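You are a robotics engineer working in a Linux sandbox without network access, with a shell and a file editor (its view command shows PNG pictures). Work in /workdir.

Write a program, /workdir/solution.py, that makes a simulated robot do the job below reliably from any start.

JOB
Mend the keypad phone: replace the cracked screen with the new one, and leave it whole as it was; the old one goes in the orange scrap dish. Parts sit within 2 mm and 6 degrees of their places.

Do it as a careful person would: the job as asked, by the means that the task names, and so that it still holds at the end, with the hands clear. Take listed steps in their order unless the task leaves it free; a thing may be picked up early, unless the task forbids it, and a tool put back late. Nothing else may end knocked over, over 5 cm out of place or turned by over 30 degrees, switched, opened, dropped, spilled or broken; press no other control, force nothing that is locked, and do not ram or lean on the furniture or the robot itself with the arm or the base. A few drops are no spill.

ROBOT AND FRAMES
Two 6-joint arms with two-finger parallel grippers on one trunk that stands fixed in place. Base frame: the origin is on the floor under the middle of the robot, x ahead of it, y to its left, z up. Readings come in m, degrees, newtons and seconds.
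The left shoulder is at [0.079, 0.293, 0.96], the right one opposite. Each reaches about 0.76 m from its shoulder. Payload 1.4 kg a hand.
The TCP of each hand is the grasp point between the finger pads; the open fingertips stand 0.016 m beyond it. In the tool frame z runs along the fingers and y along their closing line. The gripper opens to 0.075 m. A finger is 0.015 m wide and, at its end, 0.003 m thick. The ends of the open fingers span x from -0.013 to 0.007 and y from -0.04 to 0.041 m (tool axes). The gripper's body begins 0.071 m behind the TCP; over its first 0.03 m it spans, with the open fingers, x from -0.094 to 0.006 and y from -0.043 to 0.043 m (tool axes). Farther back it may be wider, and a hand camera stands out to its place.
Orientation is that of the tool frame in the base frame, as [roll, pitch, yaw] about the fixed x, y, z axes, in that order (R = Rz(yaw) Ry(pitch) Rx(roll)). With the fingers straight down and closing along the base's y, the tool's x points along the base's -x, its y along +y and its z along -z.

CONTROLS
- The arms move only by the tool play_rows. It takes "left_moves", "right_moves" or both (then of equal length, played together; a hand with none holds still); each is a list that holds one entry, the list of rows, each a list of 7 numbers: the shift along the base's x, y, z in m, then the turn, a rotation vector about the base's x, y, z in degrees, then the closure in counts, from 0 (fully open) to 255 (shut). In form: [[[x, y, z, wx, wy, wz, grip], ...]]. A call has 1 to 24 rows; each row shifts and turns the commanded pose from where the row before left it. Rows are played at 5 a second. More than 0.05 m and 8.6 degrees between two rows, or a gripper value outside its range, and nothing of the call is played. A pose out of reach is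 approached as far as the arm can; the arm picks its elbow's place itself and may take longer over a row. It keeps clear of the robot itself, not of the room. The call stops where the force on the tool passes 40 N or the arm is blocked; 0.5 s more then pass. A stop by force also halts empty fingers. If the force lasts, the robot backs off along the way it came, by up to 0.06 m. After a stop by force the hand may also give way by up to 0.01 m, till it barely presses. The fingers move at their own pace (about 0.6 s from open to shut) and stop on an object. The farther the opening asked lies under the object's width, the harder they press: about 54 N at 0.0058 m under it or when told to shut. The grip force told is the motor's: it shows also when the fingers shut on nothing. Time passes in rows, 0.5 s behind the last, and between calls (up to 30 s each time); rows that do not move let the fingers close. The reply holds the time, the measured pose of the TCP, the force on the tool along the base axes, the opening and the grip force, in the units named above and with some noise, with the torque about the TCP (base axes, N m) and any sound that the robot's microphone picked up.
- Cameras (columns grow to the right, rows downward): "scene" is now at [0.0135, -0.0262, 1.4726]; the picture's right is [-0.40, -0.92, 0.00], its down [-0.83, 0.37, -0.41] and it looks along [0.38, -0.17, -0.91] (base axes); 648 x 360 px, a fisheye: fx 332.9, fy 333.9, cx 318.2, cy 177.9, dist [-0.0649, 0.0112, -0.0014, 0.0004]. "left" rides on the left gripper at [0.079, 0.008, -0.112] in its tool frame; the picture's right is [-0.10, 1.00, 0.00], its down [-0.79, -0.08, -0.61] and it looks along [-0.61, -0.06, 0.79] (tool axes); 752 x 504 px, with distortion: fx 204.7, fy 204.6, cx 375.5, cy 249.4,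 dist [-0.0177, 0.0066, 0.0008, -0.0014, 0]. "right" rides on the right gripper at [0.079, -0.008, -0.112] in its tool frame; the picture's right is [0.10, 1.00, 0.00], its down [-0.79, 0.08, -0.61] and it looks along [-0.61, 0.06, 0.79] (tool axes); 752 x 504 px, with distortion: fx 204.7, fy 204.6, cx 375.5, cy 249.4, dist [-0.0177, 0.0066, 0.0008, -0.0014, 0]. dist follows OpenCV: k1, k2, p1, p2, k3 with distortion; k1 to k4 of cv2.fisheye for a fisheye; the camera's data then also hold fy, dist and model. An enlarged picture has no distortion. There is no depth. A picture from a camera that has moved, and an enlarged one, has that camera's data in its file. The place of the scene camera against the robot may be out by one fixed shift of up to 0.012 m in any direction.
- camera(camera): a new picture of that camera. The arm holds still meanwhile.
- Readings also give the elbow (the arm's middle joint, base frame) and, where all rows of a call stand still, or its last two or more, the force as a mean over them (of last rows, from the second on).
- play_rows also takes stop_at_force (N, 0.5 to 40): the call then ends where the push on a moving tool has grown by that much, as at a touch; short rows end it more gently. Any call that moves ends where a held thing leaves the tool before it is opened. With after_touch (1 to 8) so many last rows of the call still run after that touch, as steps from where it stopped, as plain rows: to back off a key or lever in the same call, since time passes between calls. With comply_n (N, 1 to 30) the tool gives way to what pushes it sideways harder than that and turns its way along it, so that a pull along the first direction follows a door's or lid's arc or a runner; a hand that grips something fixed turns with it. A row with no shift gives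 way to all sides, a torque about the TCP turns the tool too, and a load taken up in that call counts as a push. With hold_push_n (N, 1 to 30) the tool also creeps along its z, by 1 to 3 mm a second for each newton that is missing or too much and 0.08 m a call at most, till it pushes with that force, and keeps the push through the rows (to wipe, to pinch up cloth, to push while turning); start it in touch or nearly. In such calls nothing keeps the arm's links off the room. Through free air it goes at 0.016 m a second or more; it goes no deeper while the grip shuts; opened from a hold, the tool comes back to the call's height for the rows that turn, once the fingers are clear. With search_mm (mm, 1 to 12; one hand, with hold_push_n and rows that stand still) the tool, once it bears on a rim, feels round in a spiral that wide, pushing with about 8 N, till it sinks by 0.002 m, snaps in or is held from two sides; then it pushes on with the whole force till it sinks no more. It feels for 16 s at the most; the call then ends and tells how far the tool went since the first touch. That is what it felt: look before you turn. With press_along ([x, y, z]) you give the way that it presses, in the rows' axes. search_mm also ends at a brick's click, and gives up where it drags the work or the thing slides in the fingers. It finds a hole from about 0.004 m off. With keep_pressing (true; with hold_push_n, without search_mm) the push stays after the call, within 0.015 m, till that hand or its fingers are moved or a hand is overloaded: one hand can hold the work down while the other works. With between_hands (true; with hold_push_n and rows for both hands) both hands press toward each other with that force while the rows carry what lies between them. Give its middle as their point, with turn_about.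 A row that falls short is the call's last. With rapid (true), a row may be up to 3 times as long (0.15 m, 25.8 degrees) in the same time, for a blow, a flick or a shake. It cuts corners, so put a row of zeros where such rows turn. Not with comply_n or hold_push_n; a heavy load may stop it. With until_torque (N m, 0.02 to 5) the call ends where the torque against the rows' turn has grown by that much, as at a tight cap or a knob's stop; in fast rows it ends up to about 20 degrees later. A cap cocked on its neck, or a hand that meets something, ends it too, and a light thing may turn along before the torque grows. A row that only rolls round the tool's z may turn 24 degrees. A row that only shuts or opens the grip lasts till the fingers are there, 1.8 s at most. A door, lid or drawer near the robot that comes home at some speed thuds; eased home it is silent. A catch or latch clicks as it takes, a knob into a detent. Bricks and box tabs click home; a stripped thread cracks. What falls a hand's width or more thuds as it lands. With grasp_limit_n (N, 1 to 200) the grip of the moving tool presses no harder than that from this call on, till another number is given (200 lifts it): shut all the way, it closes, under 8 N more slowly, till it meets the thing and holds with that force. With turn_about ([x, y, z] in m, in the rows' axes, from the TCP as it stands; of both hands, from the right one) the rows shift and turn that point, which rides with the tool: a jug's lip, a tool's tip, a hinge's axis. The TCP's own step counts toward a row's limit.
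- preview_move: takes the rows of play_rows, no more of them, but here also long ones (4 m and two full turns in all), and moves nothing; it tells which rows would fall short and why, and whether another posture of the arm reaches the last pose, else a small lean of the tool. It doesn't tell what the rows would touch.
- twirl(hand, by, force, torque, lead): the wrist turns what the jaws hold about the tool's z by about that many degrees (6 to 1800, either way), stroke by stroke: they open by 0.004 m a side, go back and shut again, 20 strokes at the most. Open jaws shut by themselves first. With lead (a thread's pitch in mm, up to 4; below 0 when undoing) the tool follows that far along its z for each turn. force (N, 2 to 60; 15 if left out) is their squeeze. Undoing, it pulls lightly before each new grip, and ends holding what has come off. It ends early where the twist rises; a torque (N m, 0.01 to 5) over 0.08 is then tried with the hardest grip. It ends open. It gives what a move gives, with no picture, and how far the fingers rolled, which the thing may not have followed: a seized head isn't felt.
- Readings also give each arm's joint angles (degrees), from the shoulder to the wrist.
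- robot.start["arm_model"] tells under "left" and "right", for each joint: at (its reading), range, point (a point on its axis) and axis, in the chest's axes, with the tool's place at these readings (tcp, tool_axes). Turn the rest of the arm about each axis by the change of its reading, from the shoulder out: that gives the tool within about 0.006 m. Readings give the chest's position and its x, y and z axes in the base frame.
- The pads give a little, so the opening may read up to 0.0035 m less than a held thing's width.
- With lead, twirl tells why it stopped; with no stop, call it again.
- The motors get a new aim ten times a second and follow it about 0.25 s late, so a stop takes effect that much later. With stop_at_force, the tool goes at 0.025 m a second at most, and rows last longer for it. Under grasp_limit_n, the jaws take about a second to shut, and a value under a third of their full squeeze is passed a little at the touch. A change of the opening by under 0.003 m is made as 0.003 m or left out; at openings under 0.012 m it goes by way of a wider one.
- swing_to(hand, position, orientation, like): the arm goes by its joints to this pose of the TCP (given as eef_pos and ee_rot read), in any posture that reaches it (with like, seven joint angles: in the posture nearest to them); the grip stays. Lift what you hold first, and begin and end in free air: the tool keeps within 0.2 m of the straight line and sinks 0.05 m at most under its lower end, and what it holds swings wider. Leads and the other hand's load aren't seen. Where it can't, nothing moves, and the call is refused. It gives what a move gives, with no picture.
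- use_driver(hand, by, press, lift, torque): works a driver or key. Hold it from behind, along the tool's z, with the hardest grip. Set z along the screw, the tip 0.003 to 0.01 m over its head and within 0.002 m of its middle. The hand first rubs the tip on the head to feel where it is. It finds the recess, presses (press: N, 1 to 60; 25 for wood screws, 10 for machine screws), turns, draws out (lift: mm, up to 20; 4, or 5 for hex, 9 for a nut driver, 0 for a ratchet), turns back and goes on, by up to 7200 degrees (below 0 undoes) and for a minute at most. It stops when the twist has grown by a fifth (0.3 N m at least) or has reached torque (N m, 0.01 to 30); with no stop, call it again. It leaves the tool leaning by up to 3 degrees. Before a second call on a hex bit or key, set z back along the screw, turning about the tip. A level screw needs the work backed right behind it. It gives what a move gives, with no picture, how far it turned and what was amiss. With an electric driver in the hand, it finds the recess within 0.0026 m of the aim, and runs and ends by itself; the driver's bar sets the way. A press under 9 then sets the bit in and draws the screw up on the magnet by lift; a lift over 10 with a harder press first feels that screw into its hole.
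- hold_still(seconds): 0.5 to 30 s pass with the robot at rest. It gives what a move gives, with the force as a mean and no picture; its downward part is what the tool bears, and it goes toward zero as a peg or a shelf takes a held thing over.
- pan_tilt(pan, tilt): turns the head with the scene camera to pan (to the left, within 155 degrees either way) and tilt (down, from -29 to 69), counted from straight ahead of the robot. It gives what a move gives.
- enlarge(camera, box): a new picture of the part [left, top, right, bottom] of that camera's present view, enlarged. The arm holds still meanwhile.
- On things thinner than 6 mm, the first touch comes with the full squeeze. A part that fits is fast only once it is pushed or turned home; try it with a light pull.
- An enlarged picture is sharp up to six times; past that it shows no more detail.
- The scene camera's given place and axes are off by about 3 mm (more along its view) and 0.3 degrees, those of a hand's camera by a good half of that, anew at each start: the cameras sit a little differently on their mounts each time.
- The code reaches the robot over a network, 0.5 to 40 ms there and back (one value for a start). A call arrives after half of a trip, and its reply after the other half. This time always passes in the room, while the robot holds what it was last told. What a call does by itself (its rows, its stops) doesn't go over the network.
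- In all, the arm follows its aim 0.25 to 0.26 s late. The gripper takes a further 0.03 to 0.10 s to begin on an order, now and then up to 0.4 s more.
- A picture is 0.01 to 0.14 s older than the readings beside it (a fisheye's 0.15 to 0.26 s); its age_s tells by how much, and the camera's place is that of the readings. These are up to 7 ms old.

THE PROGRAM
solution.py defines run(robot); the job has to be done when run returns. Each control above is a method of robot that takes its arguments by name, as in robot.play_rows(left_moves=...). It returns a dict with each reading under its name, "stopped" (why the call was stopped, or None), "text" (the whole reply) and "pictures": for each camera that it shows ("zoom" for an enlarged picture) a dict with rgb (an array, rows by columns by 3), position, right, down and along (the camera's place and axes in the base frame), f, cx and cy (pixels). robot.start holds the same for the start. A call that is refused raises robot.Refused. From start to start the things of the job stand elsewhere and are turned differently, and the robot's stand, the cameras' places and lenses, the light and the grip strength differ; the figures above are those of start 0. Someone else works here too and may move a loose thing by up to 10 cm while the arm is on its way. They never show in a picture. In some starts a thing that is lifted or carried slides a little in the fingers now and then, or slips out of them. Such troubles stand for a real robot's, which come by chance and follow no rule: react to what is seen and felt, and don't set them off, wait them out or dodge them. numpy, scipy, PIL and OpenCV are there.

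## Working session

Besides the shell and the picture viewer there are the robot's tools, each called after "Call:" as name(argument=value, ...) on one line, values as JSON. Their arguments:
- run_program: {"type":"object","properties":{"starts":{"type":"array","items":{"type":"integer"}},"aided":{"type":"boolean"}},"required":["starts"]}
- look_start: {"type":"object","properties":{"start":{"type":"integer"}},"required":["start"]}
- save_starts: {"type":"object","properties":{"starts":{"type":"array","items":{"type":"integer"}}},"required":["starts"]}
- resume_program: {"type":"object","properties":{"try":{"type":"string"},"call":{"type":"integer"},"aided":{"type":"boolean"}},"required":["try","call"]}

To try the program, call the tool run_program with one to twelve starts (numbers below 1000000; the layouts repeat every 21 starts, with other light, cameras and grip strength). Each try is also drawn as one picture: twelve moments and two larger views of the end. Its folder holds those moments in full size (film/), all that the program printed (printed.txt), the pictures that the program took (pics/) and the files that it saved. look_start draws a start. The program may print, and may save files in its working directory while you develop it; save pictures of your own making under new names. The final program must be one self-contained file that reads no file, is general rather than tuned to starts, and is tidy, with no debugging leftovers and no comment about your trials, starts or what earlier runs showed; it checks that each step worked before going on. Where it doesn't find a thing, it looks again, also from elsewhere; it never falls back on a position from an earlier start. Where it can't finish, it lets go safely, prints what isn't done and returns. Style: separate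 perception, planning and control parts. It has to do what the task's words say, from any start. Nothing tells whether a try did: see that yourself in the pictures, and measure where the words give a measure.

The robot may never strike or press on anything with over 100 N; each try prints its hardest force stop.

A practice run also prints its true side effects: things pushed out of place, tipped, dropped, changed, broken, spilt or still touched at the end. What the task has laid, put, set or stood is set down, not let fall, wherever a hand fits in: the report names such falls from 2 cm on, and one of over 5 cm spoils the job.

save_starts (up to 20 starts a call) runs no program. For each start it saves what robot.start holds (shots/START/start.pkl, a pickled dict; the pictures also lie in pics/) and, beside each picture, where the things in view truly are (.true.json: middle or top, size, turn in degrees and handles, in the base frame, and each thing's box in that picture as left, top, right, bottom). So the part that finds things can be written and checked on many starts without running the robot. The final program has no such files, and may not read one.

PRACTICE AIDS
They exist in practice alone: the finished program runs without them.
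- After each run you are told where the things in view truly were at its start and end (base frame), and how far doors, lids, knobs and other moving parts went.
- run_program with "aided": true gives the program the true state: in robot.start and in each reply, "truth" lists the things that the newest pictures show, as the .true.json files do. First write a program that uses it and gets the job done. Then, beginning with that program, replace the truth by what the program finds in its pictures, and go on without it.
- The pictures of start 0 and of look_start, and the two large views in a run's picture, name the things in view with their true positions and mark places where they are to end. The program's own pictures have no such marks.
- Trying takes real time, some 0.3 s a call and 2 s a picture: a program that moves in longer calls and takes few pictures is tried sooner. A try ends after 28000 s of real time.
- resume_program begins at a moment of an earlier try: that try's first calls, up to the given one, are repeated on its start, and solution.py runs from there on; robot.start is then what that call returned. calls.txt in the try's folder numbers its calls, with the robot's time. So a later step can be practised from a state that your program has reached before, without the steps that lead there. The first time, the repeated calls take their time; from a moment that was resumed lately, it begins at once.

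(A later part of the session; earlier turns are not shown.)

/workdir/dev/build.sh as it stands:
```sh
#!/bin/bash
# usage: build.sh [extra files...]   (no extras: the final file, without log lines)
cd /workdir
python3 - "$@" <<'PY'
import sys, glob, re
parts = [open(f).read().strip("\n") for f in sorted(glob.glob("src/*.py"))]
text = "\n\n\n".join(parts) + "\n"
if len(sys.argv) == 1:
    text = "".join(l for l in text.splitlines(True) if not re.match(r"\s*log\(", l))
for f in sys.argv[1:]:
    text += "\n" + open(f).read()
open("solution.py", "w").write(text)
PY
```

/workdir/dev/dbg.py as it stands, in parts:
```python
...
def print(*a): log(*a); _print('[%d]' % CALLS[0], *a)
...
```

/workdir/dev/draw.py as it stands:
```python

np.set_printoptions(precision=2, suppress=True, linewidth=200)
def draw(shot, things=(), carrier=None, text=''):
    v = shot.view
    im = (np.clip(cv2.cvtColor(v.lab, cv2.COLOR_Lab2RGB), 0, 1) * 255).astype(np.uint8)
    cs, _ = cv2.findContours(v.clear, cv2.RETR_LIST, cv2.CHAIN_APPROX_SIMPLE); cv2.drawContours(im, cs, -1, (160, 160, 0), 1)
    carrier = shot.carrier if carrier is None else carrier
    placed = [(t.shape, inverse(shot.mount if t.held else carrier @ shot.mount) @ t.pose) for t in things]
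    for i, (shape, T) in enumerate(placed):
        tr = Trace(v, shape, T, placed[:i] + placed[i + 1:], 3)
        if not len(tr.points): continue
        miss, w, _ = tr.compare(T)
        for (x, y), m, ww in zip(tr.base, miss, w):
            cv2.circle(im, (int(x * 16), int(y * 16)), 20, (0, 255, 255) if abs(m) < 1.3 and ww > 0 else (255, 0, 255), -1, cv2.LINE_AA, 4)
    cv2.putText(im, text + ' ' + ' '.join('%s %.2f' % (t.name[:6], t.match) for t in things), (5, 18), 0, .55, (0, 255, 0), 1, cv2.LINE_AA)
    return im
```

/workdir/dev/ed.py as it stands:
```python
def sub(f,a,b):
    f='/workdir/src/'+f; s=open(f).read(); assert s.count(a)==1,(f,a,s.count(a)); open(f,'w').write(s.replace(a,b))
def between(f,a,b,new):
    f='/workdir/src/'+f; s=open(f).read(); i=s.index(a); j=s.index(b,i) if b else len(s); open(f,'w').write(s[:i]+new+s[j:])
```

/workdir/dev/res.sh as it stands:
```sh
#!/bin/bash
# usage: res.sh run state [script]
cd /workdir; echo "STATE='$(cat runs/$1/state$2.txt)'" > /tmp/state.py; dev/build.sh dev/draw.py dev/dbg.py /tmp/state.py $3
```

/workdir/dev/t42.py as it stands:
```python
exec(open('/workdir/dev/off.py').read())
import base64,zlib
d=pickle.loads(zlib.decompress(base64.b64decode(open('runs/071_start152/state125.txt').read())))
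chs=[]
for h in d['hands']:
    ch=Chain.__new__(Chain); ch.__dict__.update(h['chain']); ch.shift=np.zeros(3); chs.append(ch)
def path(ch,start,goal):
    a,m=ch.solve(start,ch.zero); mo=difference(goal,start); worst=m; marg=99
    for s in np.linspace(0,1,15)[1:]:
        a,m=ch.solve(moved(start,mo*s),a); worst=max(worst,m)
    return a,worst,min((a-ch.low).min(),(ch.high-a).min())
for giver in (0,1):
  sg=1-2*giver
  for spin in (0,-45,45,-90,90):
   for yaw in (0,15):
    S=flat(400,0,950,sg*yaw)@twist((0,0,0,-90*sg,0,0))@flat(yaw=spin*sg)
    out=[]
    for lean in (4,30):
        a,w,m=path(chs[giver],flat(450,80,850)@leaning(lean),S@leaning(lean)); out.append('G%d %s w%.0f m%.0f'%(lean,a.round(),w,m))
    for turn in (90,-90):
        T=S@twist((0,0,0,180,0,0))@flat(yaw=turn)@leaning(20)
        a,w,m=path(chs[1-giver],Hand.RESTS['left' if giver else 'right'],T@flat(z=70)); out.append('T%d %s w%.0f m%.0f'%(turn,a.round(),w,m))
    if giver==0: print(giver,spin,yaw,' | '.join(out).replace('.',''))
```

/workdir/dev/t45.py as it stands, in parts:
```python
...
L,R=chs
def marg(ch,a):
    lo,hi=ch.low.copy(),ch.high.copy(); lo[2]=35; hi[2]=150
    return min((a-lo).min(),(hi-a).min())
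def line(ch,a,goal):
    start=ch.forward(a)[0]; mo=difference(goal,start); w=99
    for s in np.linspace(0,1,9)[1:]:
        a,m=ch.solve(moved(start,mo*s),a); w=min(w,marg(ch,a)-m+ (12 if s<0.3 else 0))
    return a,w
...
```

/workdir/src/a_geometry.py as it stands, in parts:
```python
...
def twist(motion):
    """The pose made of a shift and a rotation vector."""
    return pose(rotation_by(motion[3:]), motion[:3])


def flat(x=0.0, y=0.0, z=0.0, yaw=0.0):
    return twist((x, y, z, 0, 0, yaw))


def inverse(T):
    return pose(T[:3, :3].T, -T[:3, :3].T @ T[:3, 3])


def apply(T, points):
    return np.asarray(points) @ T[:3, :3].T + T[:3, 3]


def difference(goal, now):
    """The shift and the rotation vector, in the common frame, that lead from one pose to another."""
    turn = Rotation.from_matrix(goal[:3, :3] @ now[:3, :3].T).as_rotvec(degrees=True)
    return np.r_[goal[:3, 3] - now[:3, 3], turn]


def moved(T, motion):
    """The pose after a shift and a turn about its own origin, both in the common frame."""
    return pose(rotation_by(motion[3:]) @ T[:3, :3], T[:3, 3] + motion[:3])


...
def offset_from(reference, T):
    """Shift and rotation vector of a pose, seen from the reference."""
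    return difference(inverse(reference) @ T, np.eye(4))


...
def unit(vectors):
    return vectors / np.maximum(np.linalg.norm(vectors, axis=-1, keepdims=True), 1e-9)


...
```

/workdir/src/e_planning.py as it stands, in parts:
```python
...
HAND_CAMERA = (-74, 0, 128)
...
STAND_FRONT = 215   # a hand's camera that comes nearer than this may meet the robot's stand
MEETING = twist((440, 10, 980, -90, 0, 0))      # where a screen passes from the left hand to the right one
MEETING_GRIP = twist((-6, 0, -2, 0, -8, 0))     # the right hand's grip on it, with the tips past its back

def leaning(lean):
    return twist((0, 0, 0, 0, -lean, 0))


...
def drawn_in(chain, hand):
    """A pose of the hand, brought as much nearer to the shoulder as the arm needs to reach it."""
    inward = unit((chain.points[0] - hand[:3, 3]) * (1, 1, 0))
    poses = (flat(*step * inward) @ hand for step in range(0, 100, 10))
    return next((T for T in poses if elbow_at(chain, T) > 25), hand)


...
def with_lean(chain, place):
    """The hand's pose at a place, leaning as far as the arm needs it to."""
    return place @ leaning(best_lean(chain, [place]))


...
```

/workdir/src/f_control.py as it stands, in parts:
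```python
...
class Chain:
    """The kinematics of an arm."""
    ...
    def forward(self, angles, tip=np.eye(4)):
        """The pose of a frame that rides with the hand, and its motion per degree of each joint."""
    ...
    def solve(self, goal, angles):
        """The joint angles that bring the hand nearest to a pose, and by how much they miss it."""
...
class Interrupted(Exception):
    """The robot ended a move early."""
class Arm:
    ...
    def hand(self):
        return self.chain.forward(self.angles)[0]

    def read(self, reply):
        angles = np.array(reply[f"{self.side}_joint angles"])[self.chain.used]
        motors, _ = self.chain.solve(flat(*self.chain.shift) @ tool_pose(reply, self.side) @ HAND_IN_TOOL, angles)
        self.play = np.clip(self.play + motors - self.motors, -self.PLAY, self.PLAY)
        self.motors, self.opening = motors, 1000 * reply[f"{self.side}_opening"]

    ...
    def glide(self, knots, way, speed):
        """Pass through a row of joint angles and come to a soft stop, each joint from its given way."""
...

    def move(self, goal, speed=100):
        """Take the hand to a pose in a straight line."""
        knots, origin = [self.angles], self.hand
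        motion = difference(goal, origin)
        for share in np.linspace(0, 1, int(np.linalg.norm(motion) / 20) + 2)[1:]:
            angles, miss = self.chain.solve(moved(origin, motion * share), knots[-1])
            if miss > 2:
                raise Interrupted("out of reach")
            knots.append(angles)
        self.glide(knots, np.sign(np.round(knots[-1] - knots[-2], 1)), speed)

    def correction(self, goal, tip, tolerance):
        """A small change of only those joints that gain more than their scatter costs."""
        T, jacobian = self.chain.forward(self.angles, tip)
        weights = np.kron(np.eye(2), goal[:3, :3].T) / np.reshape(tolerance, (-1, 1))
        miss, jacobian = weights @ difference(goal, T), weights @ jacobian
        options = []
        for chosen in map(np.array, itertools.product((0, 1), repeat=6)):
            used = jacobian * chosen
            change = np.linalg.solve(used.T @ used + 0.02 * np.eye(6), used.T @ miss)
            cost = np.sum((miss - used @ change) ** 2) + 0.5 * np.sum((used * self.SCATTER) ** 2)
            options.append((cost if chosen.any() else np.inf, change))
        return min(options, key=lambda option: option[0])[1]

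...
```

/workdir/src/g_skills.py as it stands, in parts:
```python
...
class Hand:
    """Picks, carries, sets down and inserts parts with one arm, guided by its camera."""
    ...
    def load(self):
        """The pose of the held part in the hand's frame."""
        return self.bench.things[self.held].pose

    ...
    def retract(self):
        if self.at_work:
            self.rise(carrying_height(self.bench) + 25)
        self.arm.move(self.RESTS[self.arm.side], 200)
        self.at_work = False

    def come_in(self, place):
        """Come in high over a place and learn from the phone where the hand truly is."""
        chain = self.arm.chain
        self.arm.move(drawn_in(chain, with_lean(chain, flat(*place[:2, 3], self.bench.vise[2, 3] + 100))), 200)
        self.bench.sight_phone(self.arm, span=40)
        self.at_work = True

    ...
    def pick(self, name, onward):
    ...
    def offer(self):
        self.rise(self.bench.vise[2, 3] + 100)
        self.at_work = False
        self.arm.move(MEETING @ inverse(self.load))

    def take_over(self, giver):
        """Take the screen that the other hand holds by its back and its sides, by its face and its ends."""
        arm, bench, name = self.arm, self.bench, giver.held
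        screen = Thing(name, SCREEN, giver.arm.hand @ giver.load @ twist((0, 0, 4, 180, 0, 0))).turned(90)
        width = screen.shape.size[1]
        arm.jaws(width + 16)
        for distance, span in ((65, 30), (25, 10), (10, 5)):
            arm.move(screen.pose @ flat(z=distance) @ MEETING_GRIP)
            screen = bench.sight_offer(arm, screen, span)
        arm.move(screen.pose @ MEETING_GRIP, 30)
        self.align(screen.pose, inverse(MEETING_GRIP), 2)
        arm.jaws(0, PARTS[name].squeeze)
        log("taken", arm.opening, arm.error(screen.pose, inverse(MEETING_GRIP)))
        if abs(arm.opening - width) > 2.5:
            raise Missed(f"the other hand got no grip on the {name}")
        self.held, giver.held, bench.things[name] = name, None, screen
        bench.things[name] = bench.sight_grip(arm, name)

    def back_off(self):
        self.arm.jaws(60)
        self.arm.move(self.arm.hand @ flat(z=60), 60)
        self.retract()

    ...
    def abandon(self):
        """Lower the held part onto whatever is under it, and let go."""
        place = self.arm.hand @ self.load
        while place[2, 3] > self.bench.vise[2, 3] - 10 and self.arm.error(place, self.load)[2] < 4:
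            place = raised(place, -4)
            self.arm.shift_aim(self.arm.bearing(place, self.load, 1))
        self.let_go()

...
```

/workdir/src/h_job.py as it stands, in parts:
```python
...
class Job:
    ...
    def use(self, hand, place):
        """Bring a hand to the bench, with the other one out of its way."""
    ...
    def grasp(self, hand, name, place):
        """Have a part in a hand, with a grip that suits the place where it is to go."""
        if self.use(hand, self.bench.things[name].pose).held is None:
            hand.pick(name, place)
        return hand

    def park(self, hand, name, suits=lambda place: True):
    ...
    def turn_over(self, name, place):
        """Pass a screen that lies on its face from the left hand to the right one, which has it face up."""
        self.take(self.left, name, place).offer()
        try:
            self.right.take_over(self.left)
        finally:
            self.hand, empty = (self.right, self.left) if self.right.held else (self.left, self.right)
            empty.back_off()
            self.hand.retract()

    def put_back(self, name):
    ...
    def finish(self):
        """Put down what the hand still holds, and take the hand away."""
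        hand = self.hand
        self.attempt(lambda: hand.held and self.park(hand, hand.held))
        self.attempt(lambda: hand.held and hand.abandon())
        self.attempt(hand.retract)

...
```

```bash
cd /workdir; cat > dev/t46.py <<'E'
__name__='x'
exec(open('/workdir/dev/t45.py').read())
S=flat(488.7,-51,975,6.7)@twist((0,0,0,-83.5,0,0))@flat(yaw=-11)
print(offset_from(np.eye(4),S))
def ev2(S,lean,show=False):
    T=S@twist((0,0,4,0,180,0))@flat(yaw=90); G=flat(-5,0,-2)@leaning(lean)
    ws=[]
    a,m=R.solve(T@flat(z=65)@G,aR); ws.append(marg(R,a)-m)
    if show:
        print('R',a)
        for s in np.linspace(0,1,8):
            H=R.forward(aR+(a-aR)*s)[0]; print('   ',round(s,2),H[:3,3],apply(H,HAND_CAMERA),apply(H,(0,0,200)))
    a,w=line(R,a,T@G); ws.append(w)
    if show: print('R',a)
    for l in (4,32):
        a,m=L.solve(S@leaning(l),aL); ws.append(marg(L,a)-m)
        if show:
            print('L',a)
            for s in np.linspace(0,1,6):
                H=L.forward(aL+(a-aL)*s)[0]; print('   ',round(s,2),H[:3,3],apply(H,HAND_CAMERA),apply(H,(0,0,200)))
        a,w=line(L,a,S@leaning(l)@flat(z=60)); ws.append(w)
        if show: print('L',a)
    return np.round(ws)
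for v in ((490,-50,975,-84,-13,-3),(490,-50,975,-85,-12,0),(480,-50,960,-85,-15,0),(480,-50,960,-85,-15,-5)):
  for lean in (20,25,30): print(v,lean,ev2(twist(v),lean))
ev2(twist((490,-50,975,-84,-13,-3)),28,True)
E
python3 dev/t46.py
```

```text
[488.7  -51.   975.   -82.52 -12.85  -3.51]
(490, -50, 975, -84, -13, -3) 20 [13. 13. 29. 23. 21. 13.]
(490, -50, 975, -84, -13, -3) 25 [18. 18. 29. 23. 21. 13.]
(490, -50, 975, -84, -13, -3) 30 [22. 21. 29. 23. 21. 13.]
(490, -50, 975, -85, -12, 0) 20 [10. 14. 30. 24. 21. 13.]
(490, -50, 975, -85, -12, 0) 25 [15. 19. 30. 24. 21. 13.]
(490, -50, 975, -85, -12, 0) 30 [18. 24. 30. 24. 21. 13.]
(480, -50, 960, -85, -15, 0) 20 [ 9. 14. 33. 26. 14.  5.]
(480, -50, 960, -85, -15, 0) 25 [15. 19. 33. 26. 14.  5.]
(480, -50, 960, -85, -15, 0) 30 [19. 24. 33. 26. 14.  5.]
(480, -50, 960, -85, -15, -5) 20 [14. 14. 30. 23. 12.  3.]
(480, -50, 960, -85, -15, -5) 25 [19. 19. 30. 23. 12.  3.]
(480, -50, 960, -85, -15, -5) 30 [23. 21. 30. 23. 12.  3.]
R [ 0.64 46.45 73.07 62.66 22.51 76.13]
    0.0 [ 260. -300. 1015.] [ 168.91 -300.   1131.46] [ 232.17 -300.   1213.05]
    0.14 [ 294.89 -259.96 1006.76] [ 208.06 -267.78 1126.17] [ 272.49 -293.5  1202.65]
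    0.29 [ 329.94 -221.78 1001.09] [ 250.04 -238.43 1124.37] [ 313.44 -287.88 1189.13]
    0.43 [ 364.96 -187.25  997.23] [ 294.6  -214.58 1124.36] [ 354.38 -284.04 1171.93]
    0.57 [ 399.64 -157.87  994.04] [ 341.28 -198.22 1123.76] [ 394.54 -282.59 1150.3 ]
    0.71 [ 433.51 -134.7   990.16] [ 389.25 -190.41 1119.76] [ 433.06 -283.82 1123.43]
    0.86 [ 465.97 -118.33  984.16] [ 437.32 -191.23 1109.56] [ 468.99 -287.65 1090.57]
    1.0 [ 496.24 -108.88  974.74] [ 483.96 -199.78 1090.7 ] [ 501.26 -293.61 1051.24]
R [ 8.89 40.08 83.68 39.1  23.6  97.11]
L [ 20.22  41.74  98.09 -41.63  31.36  72.02]
    0.0 [450. 150. 850.] [351.   150.   959.82] [ 408.42  150.   1045.63]
    0.2 [493.48  83.41 845.1 ] [380.   106.01 937.15] [ 424.24  140.35 1023.89]
    0.4 [523.96  25.78 865.47] [402.11  71.66 935.53] [ 437.57  134.18 1009.65]
    0.6 [534.21 -17.22 901.77] [411.69  52.23 946.77] [ 446.75  132.94 1000.77]
    0.8 [521.94 -42.56 942.1 ] [407.95  49.67 961.09] [451.44 137.03 994.78]
    1.0 [490. -50. 975.] [394.35  62.66 970.47] [452.33 145.86 989.86]
L [ 13.6   36.07 106.46 -42.35  24.84  69.78]
L [ 26.49  34.24 121.77 -67.49  64.84  78.95]
    0.0 [450. 150. 850.] [351.   150.   959.82] [ 408.42  150.   1045.63]
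    0.2 [496.16  92.34 834.33] [376.21 102.12 920.21] [ 413.14  131.74 1011.97]
    0.4 [528.5   39.2  845.05] [394.99  58.92 905.44] [413.36 116.39 989.22]
    0.6 [540.21  -4.63 877.35] [399.7   25.87 911.77] [406.33 106.12 976.39]
    0.8 [527.48 -35.18 923.62] [386.08   7.22 931.87] [390.53 102.63 971.07]
    1.0 [490. -50. 975.] [354.     5.14 957.02] [365.97 106.83 970.31]
L [ 22.24  27.35 135.82 -74.72  60.58  79.08]
```

```bash
cd /workdir; cat > /tmp/e.py <<'E'
exec(open('/workdir/dev/ed.py').read())
between('src/e_planning.py','MEETING = twist','\n\ndef leaning','''MEETING = twist((490, -50, 975, -84, -13, -3))  # where a screen passes from the left hand to the right one
MEETING_GRIP = twist((-5, 0, -1, 0, -27, 0))    # the right hand's grip on it, with the tips just past its back
''')
sub('src/f_control.py','''    def move(self, goal, speed=100):
        """Take the hand to a pose in a straight line."""
        knots, origin = [self.angles], self.hand
        motion = difference(goal, origin)
        for share in np.linspace(0, 1, int(np.linalg.norm(motion) / 20) + 2)[1:]:
''','''    def move(self, goal, speed=100, straight=True):
        """Take the hand to a pose in a straight line or else, through free air, by turning the joints evenly."""
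        knots, origin = [self.angles], self.hand
        motion = difference(goal, origin)
        for share in np.linspace(0, 1, int(np.linalg.norm(motion) / 20) + 2)[1:] if straight else [1]:
''')
sub('src/g_skills.py','''        self.arm.move(self.RESTS[self.arm.side], 200)
''','''        self.arm.move(self.RESTS[self.arm.side], 200, straight=False)
''')
sub('src/g_skills.py','''        self.arm.move(drawn_in(chain, with_lean(chain, flat(*place[:2, 3], self.bench.vise[2, 3] + 100))), 200)
''','''        overhead = with_lean(chain, flat(*place[:2, 3], self.bench.vise[2, 3] + 100))
        self.arm.move(drawn_in(chain, overhead), 200, straight=False)
''')
sub('src/g_skills.py','''        self.arm.move(MEETING @ inverse(self.load))
''','''        self.arm.move(MEETING @ inverse(self.load), straight=False)
''')
sub('src/g_skills.py','twist((0, 0, 4, 180, 0, 0))','twist((0, 0, 4, 0, 180, 0))')
sub('src/g_skills.py','''            arm.move(screen.pose @ flat(z=distance) @ MEETING_GRIP)
''','''            arm.move(screen.pose @ flat(z=distance) @ MEETING_GRIP, straight=False)
''')
sub('src/h_job.py','''            empty.back_off()
            self.hand.retract()
''','''            empty.back_off()
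''')
sub('src/h_job.py','''hand.held and hand.abandon())''','''hand.held and self.use(hand, self.bench.vise).abandon())''')
E
python3 /tmp/e.py; grep -n "MEETING" -A1 src/e_planning.py
cat > dev/t47.py <<'E'
__name__='x'
exec(open('/workdir/dev/t45.py').read())
def chk(ch,a0,goal):
    a,m=ch.solve(goal,a0); P=np.array([ch.forward(a0+(a-a0)*s)[0][:3,3] for s in np.linspace(0,1,21)])
    d=unit(P[-1]-P[0]); dev=(P-P[0])-np.outer((P-P[0])@d,d); k=np.linalg.norm(dev,axis=1).argmax()
    return a,'miss %.1f dip %.0f dev %s at %s'%(m,P[:,2].min()-min(P[0,2],P[-1,2]),dev[k].round(),P[k].round())
for side,ch in (('left',L),('right',R)):
    r=ch.solve(Hand.RESTS[side],ch.zero)[0]
    for x,y in ((420,250),(560,250),(480,50),(560,50),(420,-150),(520,-200)):
        g=drawn_in(ch,with_lean(ch,flat(x,y,850))); a,t=chk(ch,r,g); print(side,x,y,t,'| back',chk(ch,a,Hand.RESTS[side])[1][:9])
T=MEETING@twist((0,0,4,0,180,0))@flat(yaw=90)
a,t=chk(R,aR,T@flat(z=65)@MEETING_GRIP); print(t); a,t=chk(R,a,T@MEETING_GRIP); print(t)
print('R back',chk(R,a,Hand.RESTS['right']))
for x,y in ((420,0),(400,-100),(450,100),(400,150)): print(chk(R,a,drawn_in(R,with_lean(R,flat(x,y,850)))))
for l in (4,32):
    a,t=chk(L,aL,MEETING@leaning(l)); print(t); print('L back',chk(L,a,Hand.RESTS['left']),chk(L,a,with_lean(L,flat(480,50,850))))
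E
python3 dev/t47.py
```

```text
10:MEETING = twist((440, 10, 980, -90, 0, 0))      # where a screen passes from the left hand to the right one
11:MEETING_GRIP = twist((-6, 0, -2, 0, -8, 0))     # the right hand's grip on it, with the tips past its back
12-
left 420 250 miss 0.0 dip 0 dev [21. 13. 11.] at [356. 321. 948.] | back miss 0.0 
left 560 250 miss 0.0 dip 0 dev [20. 27. 19.] at [427. 333. 953.] | back miss 0.0 
left 480 50 miss 0.0 dip 0 dev [57. 34. 11.] at [415. 256. 953.] | back miss 0.0 
left 560 50 miss 0.0 dip 0 dev [61. 46. 24.] at [457. 266. 965.] | back miss 0.0 
left 420 -150 miss 0.0 dip 0 dev [119.  26.  28.] at [449. 152. 965.] | back miss 0.0 
left 520 -200 miss 356.0 dip 0 dev [131.   8.  45.] at [458. 169. 902.] | back miss 0.0 
right 420 250 miss 233.4 dip 0 dev [123.  36.  49.] at [404. -98. 891.] | back miss 483.
right 560 250 miss 363.8 dip 0 dev [129.  39.  48.] at [ 423. -129.  864.] | back miss 483.
right 480 50 miss 0.0 dip 0 dev [ 67. -29.  26.] at [ 426. -171.  967.] | back miss 0.0 
right 560 50 miss 0.0 dip 0 dev [ 68. -35.  43.] at [ 457. -178.  980.] | back miss 0.0 
right 420 -150 miss 0.0 dip 0 dev [25. -9. 16.] at [ 360. -238.  954.] | back miss 0.0 
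right 520 -200 miss 0.0 dip 0 dev [ 18. -12.  21.] at [ 406. -263.  955.] | back miss 0.0 
miss 66.0 dip -8 dev [ 29. -22. -20.] at [ 399. -152.  971.]
miss 120.5 dip 0 dev [ 1. -0. -2.] at [420. -19. 971.]
R back (array([-52.68, -32.  ,  59.29,  88.  ,  32.  , -73.88]), 'miss 411.8 dip 0 dev [158. -70.  12.] at [ 472. -248. 1184.]')
(array([ 41.6 ,  38.71,  78.36,  46.11, 104.41,  39.46]), 'miss 0.0 dip -11 dev [34. 71. -6.] at [453.  74. 873.]')
(array([27.97, 36.72, 81.5 , 58.24, 91.88, 27.91]), 'miss 0.0 dip -14 dev [ 45.  51. -56.] at [453.  16. 860.]')
(array([ 49.46,  59.88,  41.83,  57.72, 112.34,  45.36]), 'miss 0.0 dip -12 dev [35. 23. 28.] at [482. 115. 889.]')
(array([ 57.09,  61.91,  37.64,  63.03, 114.82,  53.23]), 'miss 0.0 dip -14 dev [67. 22. 13.] at [463. 148. 877.]')
miss 0.0 dip -9 dev [ 82. -48. -46.] at [526.  21. 879.]
L back (array([-15.03,  -9.67, 100.84,  81.1 ,  87.93, -14.89]), 'miss 0.0 dip -6 dev [123.  65. -16.] at [502. 192. 976.]') (array([ 32.99,  39.04,  78.83,  39.88, 103.81,  30.26]), 'miss 0.0 dip -5 dev [ 63. -75.  -4.] at [527. -41. 898.]')
miss 0.0 dip -15 dev [ 73. -48. -46.] at [518.  38. 864.]
L back (array([-15.03,  -9.67, 100.84,  81.1 ,  87.93, -14.89]), 'miss 0.0 dip -41 dev [118.  66. -53.] at [498. 194. 939.]') (array([ 32.99,  39.04,  78.83,  39.88, 103.81,  30.26]), 'miss 0.0 dip -8 dev [ 51. -56.  -2.] at [522. -15. 877.]')Traceback (most recent call last):
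  File "/tmp/e.py", line 2, in <module>
    between('src/e_planning.py','MEETING = twist','\n\ndef leaning','''MEETING = twist((490, -50, 975, -84, -13, -3))  # where a screen passes from the left hand to the right one
    ~~~~~~~^^^^^^^^^^^^^^^^^^^^^^^^^^^^^^^^^^^^^^^^^^^^^^^^^^^^^^^^^^^^^^^^^^^^^^^^^^^^^^^^^^^^^^^^^^^^^^^^^^^^^^^^^^^^^^^^^^^^^^^^^^^^^^^^^^^^^^^^^^^^^^^^^^^^^^^^^^^^^^^^^^^^^^^
    MEETING_GRIP = twist((-5, 0, -1, 0, -27, 0))    # the right hand's grip on it, with the tips just past its back
    ^^^^^^^^^^^^^^^^^^^^^^^^^^^^^^^^^^^^^^^^^^^^^^^^^^^^^^^^^^^^^^^^^^^^^^^^^^^^^^^^^^^^^^^^^^^^^^^^^^^^^^^^^^^^^^^
    ''')
    ^^^^
  File "<string>", line 4, in between
FileNotFoundError: [Errno 2] No such file or directory: '/workdir/src/src/e_planning.py'
```

```bash
cd /workdir; sed -i "s#'src/#'#" /tmp/e.py; python3 /tmp/e.py; grep -n "MEETING" -A1 src/e_planning.py; python3 dev/t47.py | tail -12
```

```text
10:MEETING = twist((490, -50, 975, -84, -13, -3))  # where a screen passes from the left hand to the right one
11:MEETING_GRIP = twist((-5, 0, -1, 0, -27, 0))    # the right hand's grip on it, with the tips just past its back
12-
right 520 -200 miss 0.0 dip 0 dev [ 18. -12.  21.] at [ 406. -263.  955.] | back miss 0.0 
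miss 0.0 dip 0 dev [-14.  19.   5.] at [ 394. -162.  995.]
miss 0.0 dip -0 dev [ 2.  0. -2.] at [494. -78. 975.]
R back (array([  0.03, -11.43, 102.28,  81.15,  90.01,   0.03]), 'miss 0.0 dip 0 dev [-0. -0. -6.] at [ 334. -217.  998.]')
(array([ 41.6 ,  38.71,  78.36,  46.11, 104.41,  39.46]), 'miss 0.0 dip -3 dev [ 5. 22.  5.] at [446.   9. 895.]')
(array([27.97, 36.72, 81.5 , 58.24, 91.88, 27.91]), 'miss 0.0 dip -1 dev [ -2.  44. -17.] at [434. -34. 887.]')
(array([ 49.69, 118.  ,   2.  ,  88.  , 113.11,  46.91]), 'miss 390.2 dip 0 dev [ 44.  88. -21.] at [438.  34. 732.]')
(array([ 57.09,  61.91,  37.63,  63.04, 114.82,  53.23]), 'miss 0.0 dip -7 dev [ 21.  -4. -21.] at [440.  89. 863.]')
miss 0.0 dip -6 dev [ 55. -20. -49.] at [529.  13. 873.]
L back (array([-15.03,  -9.67, 100.84,  81.1 ,  87.93, -14.89]), 'miss 0.0 dip 0 dev [113.  65. -13.] at [517. 167. 976.]') (array([ 32.99,  39.04,  78.83,  39.88, 103.81,  30.26]), 'miss 0.0 dip -3 dev [ 44. -43. -38.] at [529. -48. 881.]')
miss 0.0 dip -16 dev [ 65. -24. -60.] at [537.  16. 859.]
L back (array([-15.03,  -9.67, 100.84,  81.1 ,  87.93, -14.89]), 'miss 0.0 dip -33 dev [123.  74. -49.] at [523. 185. 942.]') (array([ 32.99,  39.04,  78.83,  39.88, 103.81,  30.26]), 'miss 0.0 dip -7 dev [ 53. -42. -38.] at [537. -40. 873.]')
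```

```bash
cd /workdir; cat > /tmp/e.py <<'E'
exec(open('/workdir/dev/ed.py').read())
between('f_control.py','    def move(self, goal, speed=100, straight=True):','    def correction','''    def angles_for(self, goal, guess):
        angles, miss = self.chain.solve(goal, guess)
        if miss > 2:
            raise Interrupted("out of reach")
        return angles

    def move(self, goal, speed=100):
        """Take the hand to a pose in a straight line."""
        knots, origin = [self.angles], self.hand
        motion = difference(goal, origin)
        for share in np.linspace(0, 1, int(np.linalg.norm(motion) / 20) + 2)[1:]:
            knots.append(self.angles_for(moved(origin, motion * share), knots[-1]))
        self.glide(knots, np.sign(np.round(knots[-1] - knots[-2], 1)), speed)

    def swing(self, goal, speed=200):
        """Take the hand to a pose through free air, turning the joints evenly."""
        angles = self.angles_for(goal, self.chain.zero)
        self.glide([self.angles, angles], np.sign(np.round(angles - self.angles, 1)), speed)

''')
sub('g_skills.py','self.arm.move(self.RESTS[self.arm.side], 200, straight=False)','self.arm.swing(self.RESTS[self.arm.side])')
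sub('g_skills.py','''        overhead = with_lean(chain, flat(*place[:2, 3], self.bench.vise[2, 3] + 100))
        self.arm.move(drawn_in(chain, overhead), 200, straight=False)
''','''        self.arm.swing(drawn_in(chain, with_lean(chain, flat(*place[:2, 3], self.bench.vise[2, 3] + 100))))
''')
sub('g_skills.py','self.arm.move(MEETING @ inverse(self.load), straight=False)','self.arm.swing(MEETING @ inverse(self.load), 100)')
sub('g_skills.py','arm.move(screen.pose @ flat(z=distance) @ MEETING_GRIP, straight=False)','arm.swing(screen.pose @ flat(z=distance) @ MEETING_GRIP, 100)')
E
python3 /tmp/e.py; sed -n '/def angles_for/,/def correction/p' src/f_control.py; ls shots | tr '\n' ' '
cat > dev/t48.py <<'E'
exec(open('/workdir/dev/off.py').read())
T=MEETING@twist((0,0,4,0,180,0))@flat(yaw=90)
for s in sorted(glob.glob('shots/*/start.pkl')):
    st=pickle.load(open(s,'rb')); L,R=Chain(st,'left'),Chain(st,'right')
    print(s[6:-10],[round(R.solve(T@flat(z=d)@MEETING_GRIP,R.zero)[1],1) for d in (65,25,10,0)],[round(L.solve(MEETING@leaning(l),L.zero)[1],1) for l in (0,10,20,34,45)],[round(c.solve(Hand.RESTS[k],c.zero)[1],1) for k,c in (('left',L),('right',R))])
E
python3 dev/t48.py | sed 's/np.float64//g' | tr -d '()'
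```

```text
    def angles_for(self, goal, guess):
        angles, miss = self.chain.solve(goal, guess)
        if miss > 2:
            raise Interrupted("out of reach")
        return angles

    def move(self, goal, speed=100):
        """Take the hand to a pose in a straight line."""
        knots, origin = [self.angles], self.hand
        motion = difference(goal, origin)
        for share in np.linspace(0, 1, int(np.linalg.norm(motion) / 20) + 2)[1:]:
            knots.append(self.angles_for(moved(origin, motion * share), knots[-1]))
        self.glide(knots, np.sign(np.round(knots[-1] - knots[-2], 1)), speed)

    def swing(self, goal, speed=200):
        """Take the hand to a pose through free air, turning the joints evenly."""
        angles = self.angles_for(goal, self.chain.zero)
        self.glide([self.angles, angles], np.sign(np.round(angles - self.angles, 1)), speed)

    def correction(self, goal, tip, tolerance):
0 1 10 11 12 13 14 15 16 17 18 19 2 3 4 5 6 7 8 9 0 [0.0, 0.0, 0.0, 0.0] [0.0, 0.0, 0.0, 0.0, 0.0] [0.0, 0.0]
1 [0.0, 0.0, 0.0, 0.0] [0.0, 0.0, 0.0, 0.0, 0.0] [0.0, 0.0]
10 [0.0, 0.0, 0.0, 0.0] [0.0, 0.0, 0.0, 0.0, 0.0] [0.0, 0.0]
11 [0.0, 0.0, 0.0, 0.0] [0.0, 0.0, 0.0, 0.0, 0.0] [0.0, 0.0]
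12 [0.0, 0.0, 0.0, 0.0] [0.0, 0.0, 0.0, 0.0, 0.0] [0.0, 0.0]
13 [0.0, 0.0, 0.0, 0.0] [0.0, 0.0, 0.0, 0.0, 0.0] [0.0, 0.0]
14 [0.0, 0.0, 0.0, 0.0] [0.0, 0.0, 0.0, 0.0, 0.0] [0.0, 0.0]
15 [0.0, 0.0, 0.0, 0.0] [0.0, 0.0, 0.0, 0.0, 0.0] [0.0, 0.0]
16 [0.0, 0.0, 0.0, 0.0] [0.0, 0.0, 0.0, 0.0, 0.0] [0.0, 0.0]
17 [0.0, 0.0, 0.0, 0.0] [0.0, 0.0, 0.0, 0.0, 0.0] [0.0, 0.0]
18 [0.0, 0.0, 0.0, 0.0] [0.0, 0.0, 0.0, 0.0, 0.0] [0.0, 0.0]
19 [0.0, 0.0, 0.0, 0.0] [0.0, 0.0, 0.0, 0.0, 0.0] [0.0, 0.0]
2 [0.0, 0.0, 0.0, 0.0] [0.0, 0.0, 0.0, 0.0, 0.0] [0.0, 0.0]
3 [0.0, 0.0, 0.0, 0.0] [0.0, 0.0, 0.0, 0.0, 0.0] [0.0, 0.0]
4 [0.0, 0.0, 0.0, 0.0] [0.0, 0.0, 0.0, 0.0, 0.0] [0.0, 0.0]
5 [0.0, 0.0, 0.0, 0.0] [0.0, 0.0, 0.0, 0.0, 0.0] [0.0, 0.0]
6 [0.0, 0.0, 0.0, 0.0] [0.0, 0.0, 0.0, 0.0, 0.0] [0.0, 0.0]
7 [0.0, 0.0, 0.0, 0.0] [0.0, 0.0, 0.0, 0.0, 0.0] [0.0, 0.0]
8 [0.0, 0.0, 0.0, 0.0] [0.0, 0.0, 0.0, 0.0, 0.0] [0.0, 0.0]
9 [0.0, 0.0, 0.0, 0.0] [0.0, 0.0, 0.0, 0.0, 0.0] [0.0, 0.0]
```

```bash
cd /workdir; cat /tmp/after.py; dev/res.sh 071_start152 125 /tmp/after.py; tail -c 300 solution.py
```

```text
def AFTER(job): job.bench.things['new screen'].shape = SCREEN_BACK
59L/TKtnWTkDjbnPMTJoQgBW4HlmXNDkV2LTrbO2zpFTLxSNylDxIkJoLGRykMkFDUc7RPzm/Yb9QHf3pm9xSz+3qPTl8xCbnstLOoISgEmX3znvsabigSivYZUbZrN6k5TqHLzsOYnp84bwTIsyTqyfB8bFEgb9U3rZZhP+YuzZzDomLp1YxVO6wGgqm8X4JGPuGTmtkSzY2g4jl4T2SBH7l0oev/AFM2i0o='

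def AFTER(job): job.bench.things['new screen'].shape = SCREEN_BACK
```

Call:
resume_program(try="071_start152", call=125)

```text
start 152: the program ran to its end; ended at 336 s after 93 calls; force stops 0; side effects: keypad screen is still touched; picture: runs/073_start152/film.png
truly, at the start (base frame, m): new screen middle [0.521, 0.183, 0.766], turned -91.0 degrees; keypad middle [0.488, 0.05, 0.786], turned -90.0 degrees; front cover middle [0.515, 0.05, 0.784], turned -90.0 degrees; cracked screen middle [0.542, 0.05, 0.783], turned -90.0 degrees; orange scrap dish top [0.466, -0.103, 0.754], turned -69.0 degrees; scrap dish middle [0.466, -0.103, 0.76], turned -69.0 degrees; screen rest middle [0.464, 0.218, 0.757], turned -91.0 degrees; kitchen scale tare button middle [0.634, 0.115, 0.769], slid to -0.0 (shut 0.0, open 0.002)
truly, at the end (base frame, m): new screen middle [0.24, -0.307, 1.009], turned -1.0 degrees; keypad middle [0.462, 0.248, 0.769], turned -91.0 degrees; screen frame middle [0.489, 0.248, 0.766], turned -91.0 degrees; front cover middle [0.397, -0.004, 0.754], turned 180.0 degrees; cracked screen middle [0.468, -0.104, 0.756], turned -143.0 degrees; orange scrap dish top [0.467, -0.103, 0.754], turned -69.0 degrees; screen rest middle [0.464, 0.218, 0.757], turned -91.0 degrees; scrap dish middle [0.467, -0.103, 0.76], turned -69.0 degrees
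truly, parts that move: kitchen scale tare button slides from 0 (shut) to 2 (open) mm: -0 at the start, -0 to -0 on the way, -0 at the end; tweezer leg turns from 0 (shut) to 3 (open) degrees: -0 at the start, -0 to -0 on the way, -0 at the end
[175] Trouble: out of reach.
[177] Trouble: out of reach.
[179] Trouble: out of reach.
[181] Trouble: out of reach.
[183] Trouble: out of reach.
[185] Trouble: out of reach.
[186] Trouble: out of reach.
[188] Trouble: out of reach.
[190] Trouble: out of reach.
[192] Trouble: out of reach.
[194] Trouble: out of reach.
[196] Trouble: out of reach.
[197] Trouble: out of reach.
[199] Trouble: out of reach.
[201] Trouble: out of reach.
[203] Trouble: out of reach.
[205] Trouble: out of reach.
[207] Trouble: out of reach.
[208] Trouble: something holds the hand up.
[210] Trouble: something holds the hand up.
[212] Trouble: something holds the hand up.
[214] Trouble: something holds the hand up.
[216] Trouble: something holds the hand up.
[218] Trouble: something holds the hand up.
[218] Not done: put in the new screen; press the frame back on; press the cover back on; see the keypad in its place.
```

```bash
cd /workdir; head -50 runs/073_start152/log.txt; ls runs/073_start152 | tr '\n' ' '; cat > /tmp/mm.py <<'E'
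import sys,glob,cv2,numpy as np
def montage(ims,cols,out='/tmp/m.png',W=1600):
    h=max(i.shape[0] for i in ims); w=max(i.shape[1] for i in ims); rows=-(-len(ims)//cols)
    M=np.zeros((h*rows,w*cols,3),np.uint8)
    for k,i in enumerate(ims): M[k//cols*h:k//cols*h+i.shape[0],k%cols*w:k%cols*w+i.shape[1]]=i
    if M.shape[1]>W: M=cv2.resize(M,None,fx=W/M.shape[1],fy=W/M.shape[1],interpolation=cv2.INTER_AREA)
    cv2.imwrite(out,M)
run,a,b=sys.argv[1],int(sys.argv[2]),int(sys.argv[3])
fs=[f for f in sorted(glob.glob(f'/workdir/runs/{run}*/v*.jpg')) if a<=int(f[-7:-4])<=b]
print([f[-7:-4] for f in fs]); montage([cv2.imread(f) for f in fs],min(3,len(fs)))
E
cp /tmp/mm.py dev/mm.py; python3 dev/mm.py 073 140 175
```

```text
[125] == put in the new screen 198.3
[127]   end left 70.46 2.17
[129]   end left 25.82 0.8
[131]   end left 4.99 4.74
[132]   end left 4.74 4.65
[133]   end left 4.65 4.73
[134]   end left 4.73 4.71
[138]   end left 2.83 3.68
[140]   end left 1.8 1.42
[141]   end left 1.35 0.65
[142]   end left 0.54 1.36
[143]   end left 1.69 0.81
[146] grip new screen 33.0 1.13 0.95 0.84
[148]   end left 5.93 2.86
[150]   end left 2.56 1.1
[151]   end left 1.1 0.52
[154] grip new screen 33.0 1.42 0.87 0.86
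[157]   end left 84.0 2.74
[159]   end left 228.98 0.83
[162]   end right 308.7 2.18
[163] offer 0.83 [1.04 2.11 3.52 1.16 1.19 0.22] (np.float32(9.245274), np.float32(3.8586762))
[164]   end right 36.37 1.21
[165] offer 0.84 [-1.67  0.42 -0.46 -0.2   0.11  0.14] (np.float32(8.736003), np.float32(3.9409))
[166]   end right 14.95 1.82
[167] offer 0.84 [-0.39  0.03 -0.26 -0.08  0.04 -0.05] (np.float32(8.037856), np.float32(4.097059))
[168]   end right 11.55 0.28
[169] taken 43.2 [ 1.17 -0.19  0.12  0.1  -0.3  -0.02]
[172]   end left 60.0 1.39
[174]   end left 410.38 2.38
[175] Trouble: out of reach.
[176] == put in the new screen 281.1
[177] Trouble: out of reach.
[178] == put in the new screen 283.2
[179] Trouble: out of reach.
[180] == put in the new screen 286.1
[181] Trouble: out of reach.
[182] == put in the new screen 288.9
[183] Trouble: out of reach.
[184] == put in the new screen 291.3
[185] Trouble: out of reach.
[186] Trouble: out of reach.
[188] Trouble: out of reach.
[190] Trouble: out of reach.
[192] Trouble: out of reach.
[194] Trouble: out of reach.
[196] Trouble: out of reach.
[197] Trouble: out of reach.
[199] Trouble: out of reach.
[201] Trouble: out of reach.
[203] Trouble: out of reach.
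calls.txt film film.png log.txt meta.pkl pics printed.txt solution.py state125.txt state176.txt state178.txt state180.txt state182.txt state184.txt v128.jpg v130.jpg v139.jpg v146.jpg v149.jpg v154.jpg v156.jpg v163.jpg v165.jpg v167.jpg v170.jpg ['146', '149', '154', '156', '163', '165', '167', '170']
```

View /tmp/m.png

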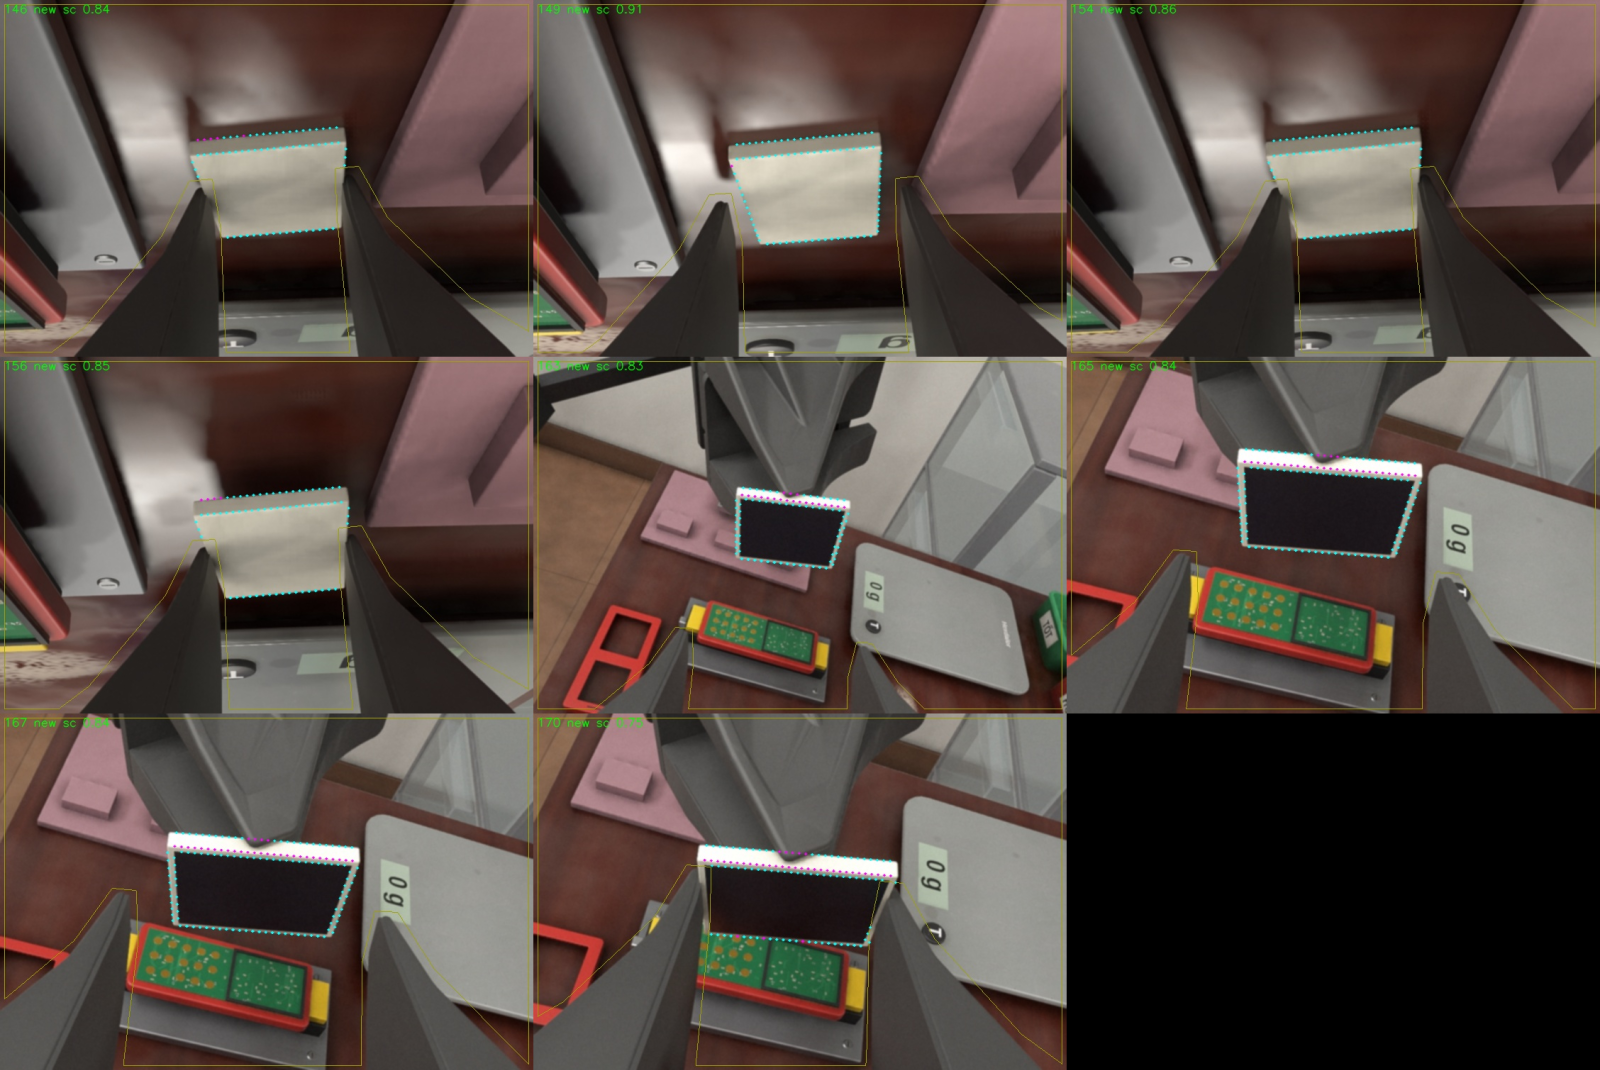

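```bash
cd /workdir; cat > /tmp/e.py <<'E'
exec(open('/workdir/dev/ed.py').read())
sub('h_job.py','''        if self.use(hand, self.bench.things[name].pose).held is None:
            hand.pick(name, place)
        return hand
''','''        if hand.held:
            return self.use(hand, place)
        self.use(hand, self.bench.things[name].pose).pick(name, place)
        return hand
''')
E
python3 /tmp/e.py; dev/res.sh 071_start152 125 /tmp/after.py
```

```text
(no output)
```

Call:
resume_program(try="071_start152", call=125)

```text
start 152: the program ran to its end; ended at 535 s after 206 calls; force stops 0; side effects: none; picture: runs/074_start152/film.png
truly, at the start (base frame, m): new screen middle [0.521, 0.183, 0.766], turned -91.0 degrees; keypad middle [0.488, 0.05, 0.786], turned -90.0 degrees; front cover middle [0.515, 0.05, 0.784], turned -90.0 degrees; cracked screen middle [0.542, 0.05, 0.783], turned -90.0 degrees; orange scrap dish top [0.466, -0.103, 0.754], turned -69.0 degrees; scrap dish middle [0.466, -0.103, 0.76], turned -69.0 degrees; screen rest middle [0.464, 0.218, 0.757], turned -91.0 degrees; kitchen scale tare button middle [0.634, 0.115, 0.769], slid to -0.0 (shut 0.0, open 0.002)
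truly, at the end (base frame, m): new screen middle [0.542, 0.05, 0.783], turned 90.0 degrees; keypad middle [0.488, 0.05, 0.786], turned -90.0 degrees; screen frame middle [0.515, 0.05, 0.783], turned -90.0 degrees; front cover middle [0.515, 0.05, 0.784], turned -90.0 degrees; cracked screen middle [0.468, -0.104, 0.756], turned -143.0 degrees; orange scrap dish top [0.467, -0.103, 0.754], turned -69.0 degrees; screen rest middle [0.463, 0.22, 0.757], turned -90.0 degrees; scrap dish middle [0.467, -0.103, 0.76], turned -69.0 degrees
truly, parts that move: kitchen scale tare button slides from 0 (shut) to 2 (open) mm: -0 at the start, -0 to -0 on the way, -0 at the end; tweezer leg turns from 0 (shut) to 3 (open) degrees: -0 at the start, -0 to -0 on the way, -0 at the end
[148] Trouble: the new screen is not where it was expected.
[331] The phone is mended.
```

```bash
cd /workdir; grep -v "  end" runs/074_start152/log.txt | head -50; python3 dev/mm.py 074 139 222
```

```text
[125] == put in the new screen 198.3
[148] Trouble: the new screen is not where it was expected.
[155] sides [[1, 501], [509, 509], [3, 503], [503, 503]]
[155] found new screen 0.85 [47.12 65.51  2.31  0.59  0.04  7.59] [44. 34.  4.] 9
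[155] == put in the new screen None
[176] grip new screen 33.0 2.03 1.51 0.74
[185] offer 0.83 [ 2.66 -3.18  1.19 -2.19  1.55 -0.27] (np.float32(8.646411), np.float32(3.6013515))
[187] offer 0.85 [-0.9   0.24 -0.61 -0.26 -0.08  0.09] (np.float32(7.8057566), np.float32(3.632705))
[189] offer 0.84 [-0.31 -0.08  0.09  0.    0.11 -0.03] (np.float32(7.0086617), np.float32(3.746582))
[191] taken 43.2 [ 0.65 -0.77 -0.28  0.03  0.05  0.01]
[204] touch new screen [ 1.1  -0.17 -0.71  0.01 -0.16  0.09]
[226] grip new screen 33.0 3.73 5.11 0.96
[234] grip new screen 33.0 2.42 2.45 0.96
[242]   seen [ 0.49 -0.21 -0.72  0.14  0.33  0.11] [ -1.72   2.55 -30.82] 0.88
[246] slide 2
[247]   seen [ 0.23 -0.29 -0.    0.92 -1.68  0.05] [ -1.35   2.35 -33.71] 0.85
[248] slide 3
[249]   seen [-0.62 -0.28  0.    0.36 -0.62 -0.03] [ -1.34   2.35 -35.13] 0.94
[254] seated new screen 0.82 [-0.57 -0.24  0.24 -0.11 -0.39  0.03]
[254] == press the frame back on None
[266] grip frame 42.6 1.81 2.83 0.9
[273]   seen [ 0.82 -1.71  1.97 -0.34 -0.21 -0.15] [ -8.74   1.99 -23.56] 0.95
[276]   seen [0.1  0.62 0.29 0.07 0.02 0.44] [ -8.77   2.02 -23.56] 0.93
[280]   seen [-0.13  0.48  0.84  0.06  0.13 -0.07] [ -8.82   2.06 -23.54] 0.92
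[282]   seen [-0.12 -0.21  0.93 -0.16  0.16 -0.15] [ -8.9    2.13 -23.51] 0.92
[283] sink
[284]   seen [ 0.02 -0.31  1.47  0.16  0.46  0.23] [ -8.48   1.75 -23.61] 0.92
[285] press 0.7 [-1.1  -1.51  0.88 -0.11 -0.05 -0.01] 
[286] press 4 [-1.61 -1.16 -0.39  0.07 -0.04 -0.13] 
[287] press 10 [-2.35 -1.2  -1.76  0.36  0.07 -0.16] 
[288] press 14 [-2.51 -1.12 -3.64  0.33  0.02 -0.16] snap
[293] seated frame 0.96 [-0.09 -0.06  0.1   0.19 -0.03 -0.01]
[293] == press the cover back on None
[305] grip cover 46.9 3.1 3.8 0.95
[313]   seen [-0.19 -0.76  0.72  0.1   0.32 -0.  ] [ -2.81   3.08 -24.1 ] 0.97
[316]   seen [ 0.45  0.34 -1.08  0.33  0.03  0.09] [ -2.9    3.14 -24.06] 0.97
[317] sink
[318]   seen [ 0.42 -0.39  1.06  0.22  0.11  0.02] [ -2.96   3.14 -24.04] 0.97
[319] press 0.7 [ 0.34 -0.37  1.23  0.1  -0.07  0.05] 
[320] press 4 [ 0.03 -0.15 -0.26  0.04 -0.2   0.02] 
[321] press 10 [-0.49 -0.05 -1.75  0.04 -0.1  -0.  ] 
[322] press 14 [-0.81  0.05 -2.94  0.03 -0.1  -0.11] 
[323] press 17 [-1.53  0.22 -4.7   0.2   0.31 -0.13] snap
[328] seated cover 0.97 [-0.05 -0.03  0.05  0.05  0.01 -0.11]
[328] == see the keypad in its place None
[331] The phone is mended.
[331] cpu 22.59
['139', '148', '152', '154', '155', '158', '160', '169', '176', '178', '185', '187', '189', '192', '199', '201', '208', '212', '217', '219']
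```

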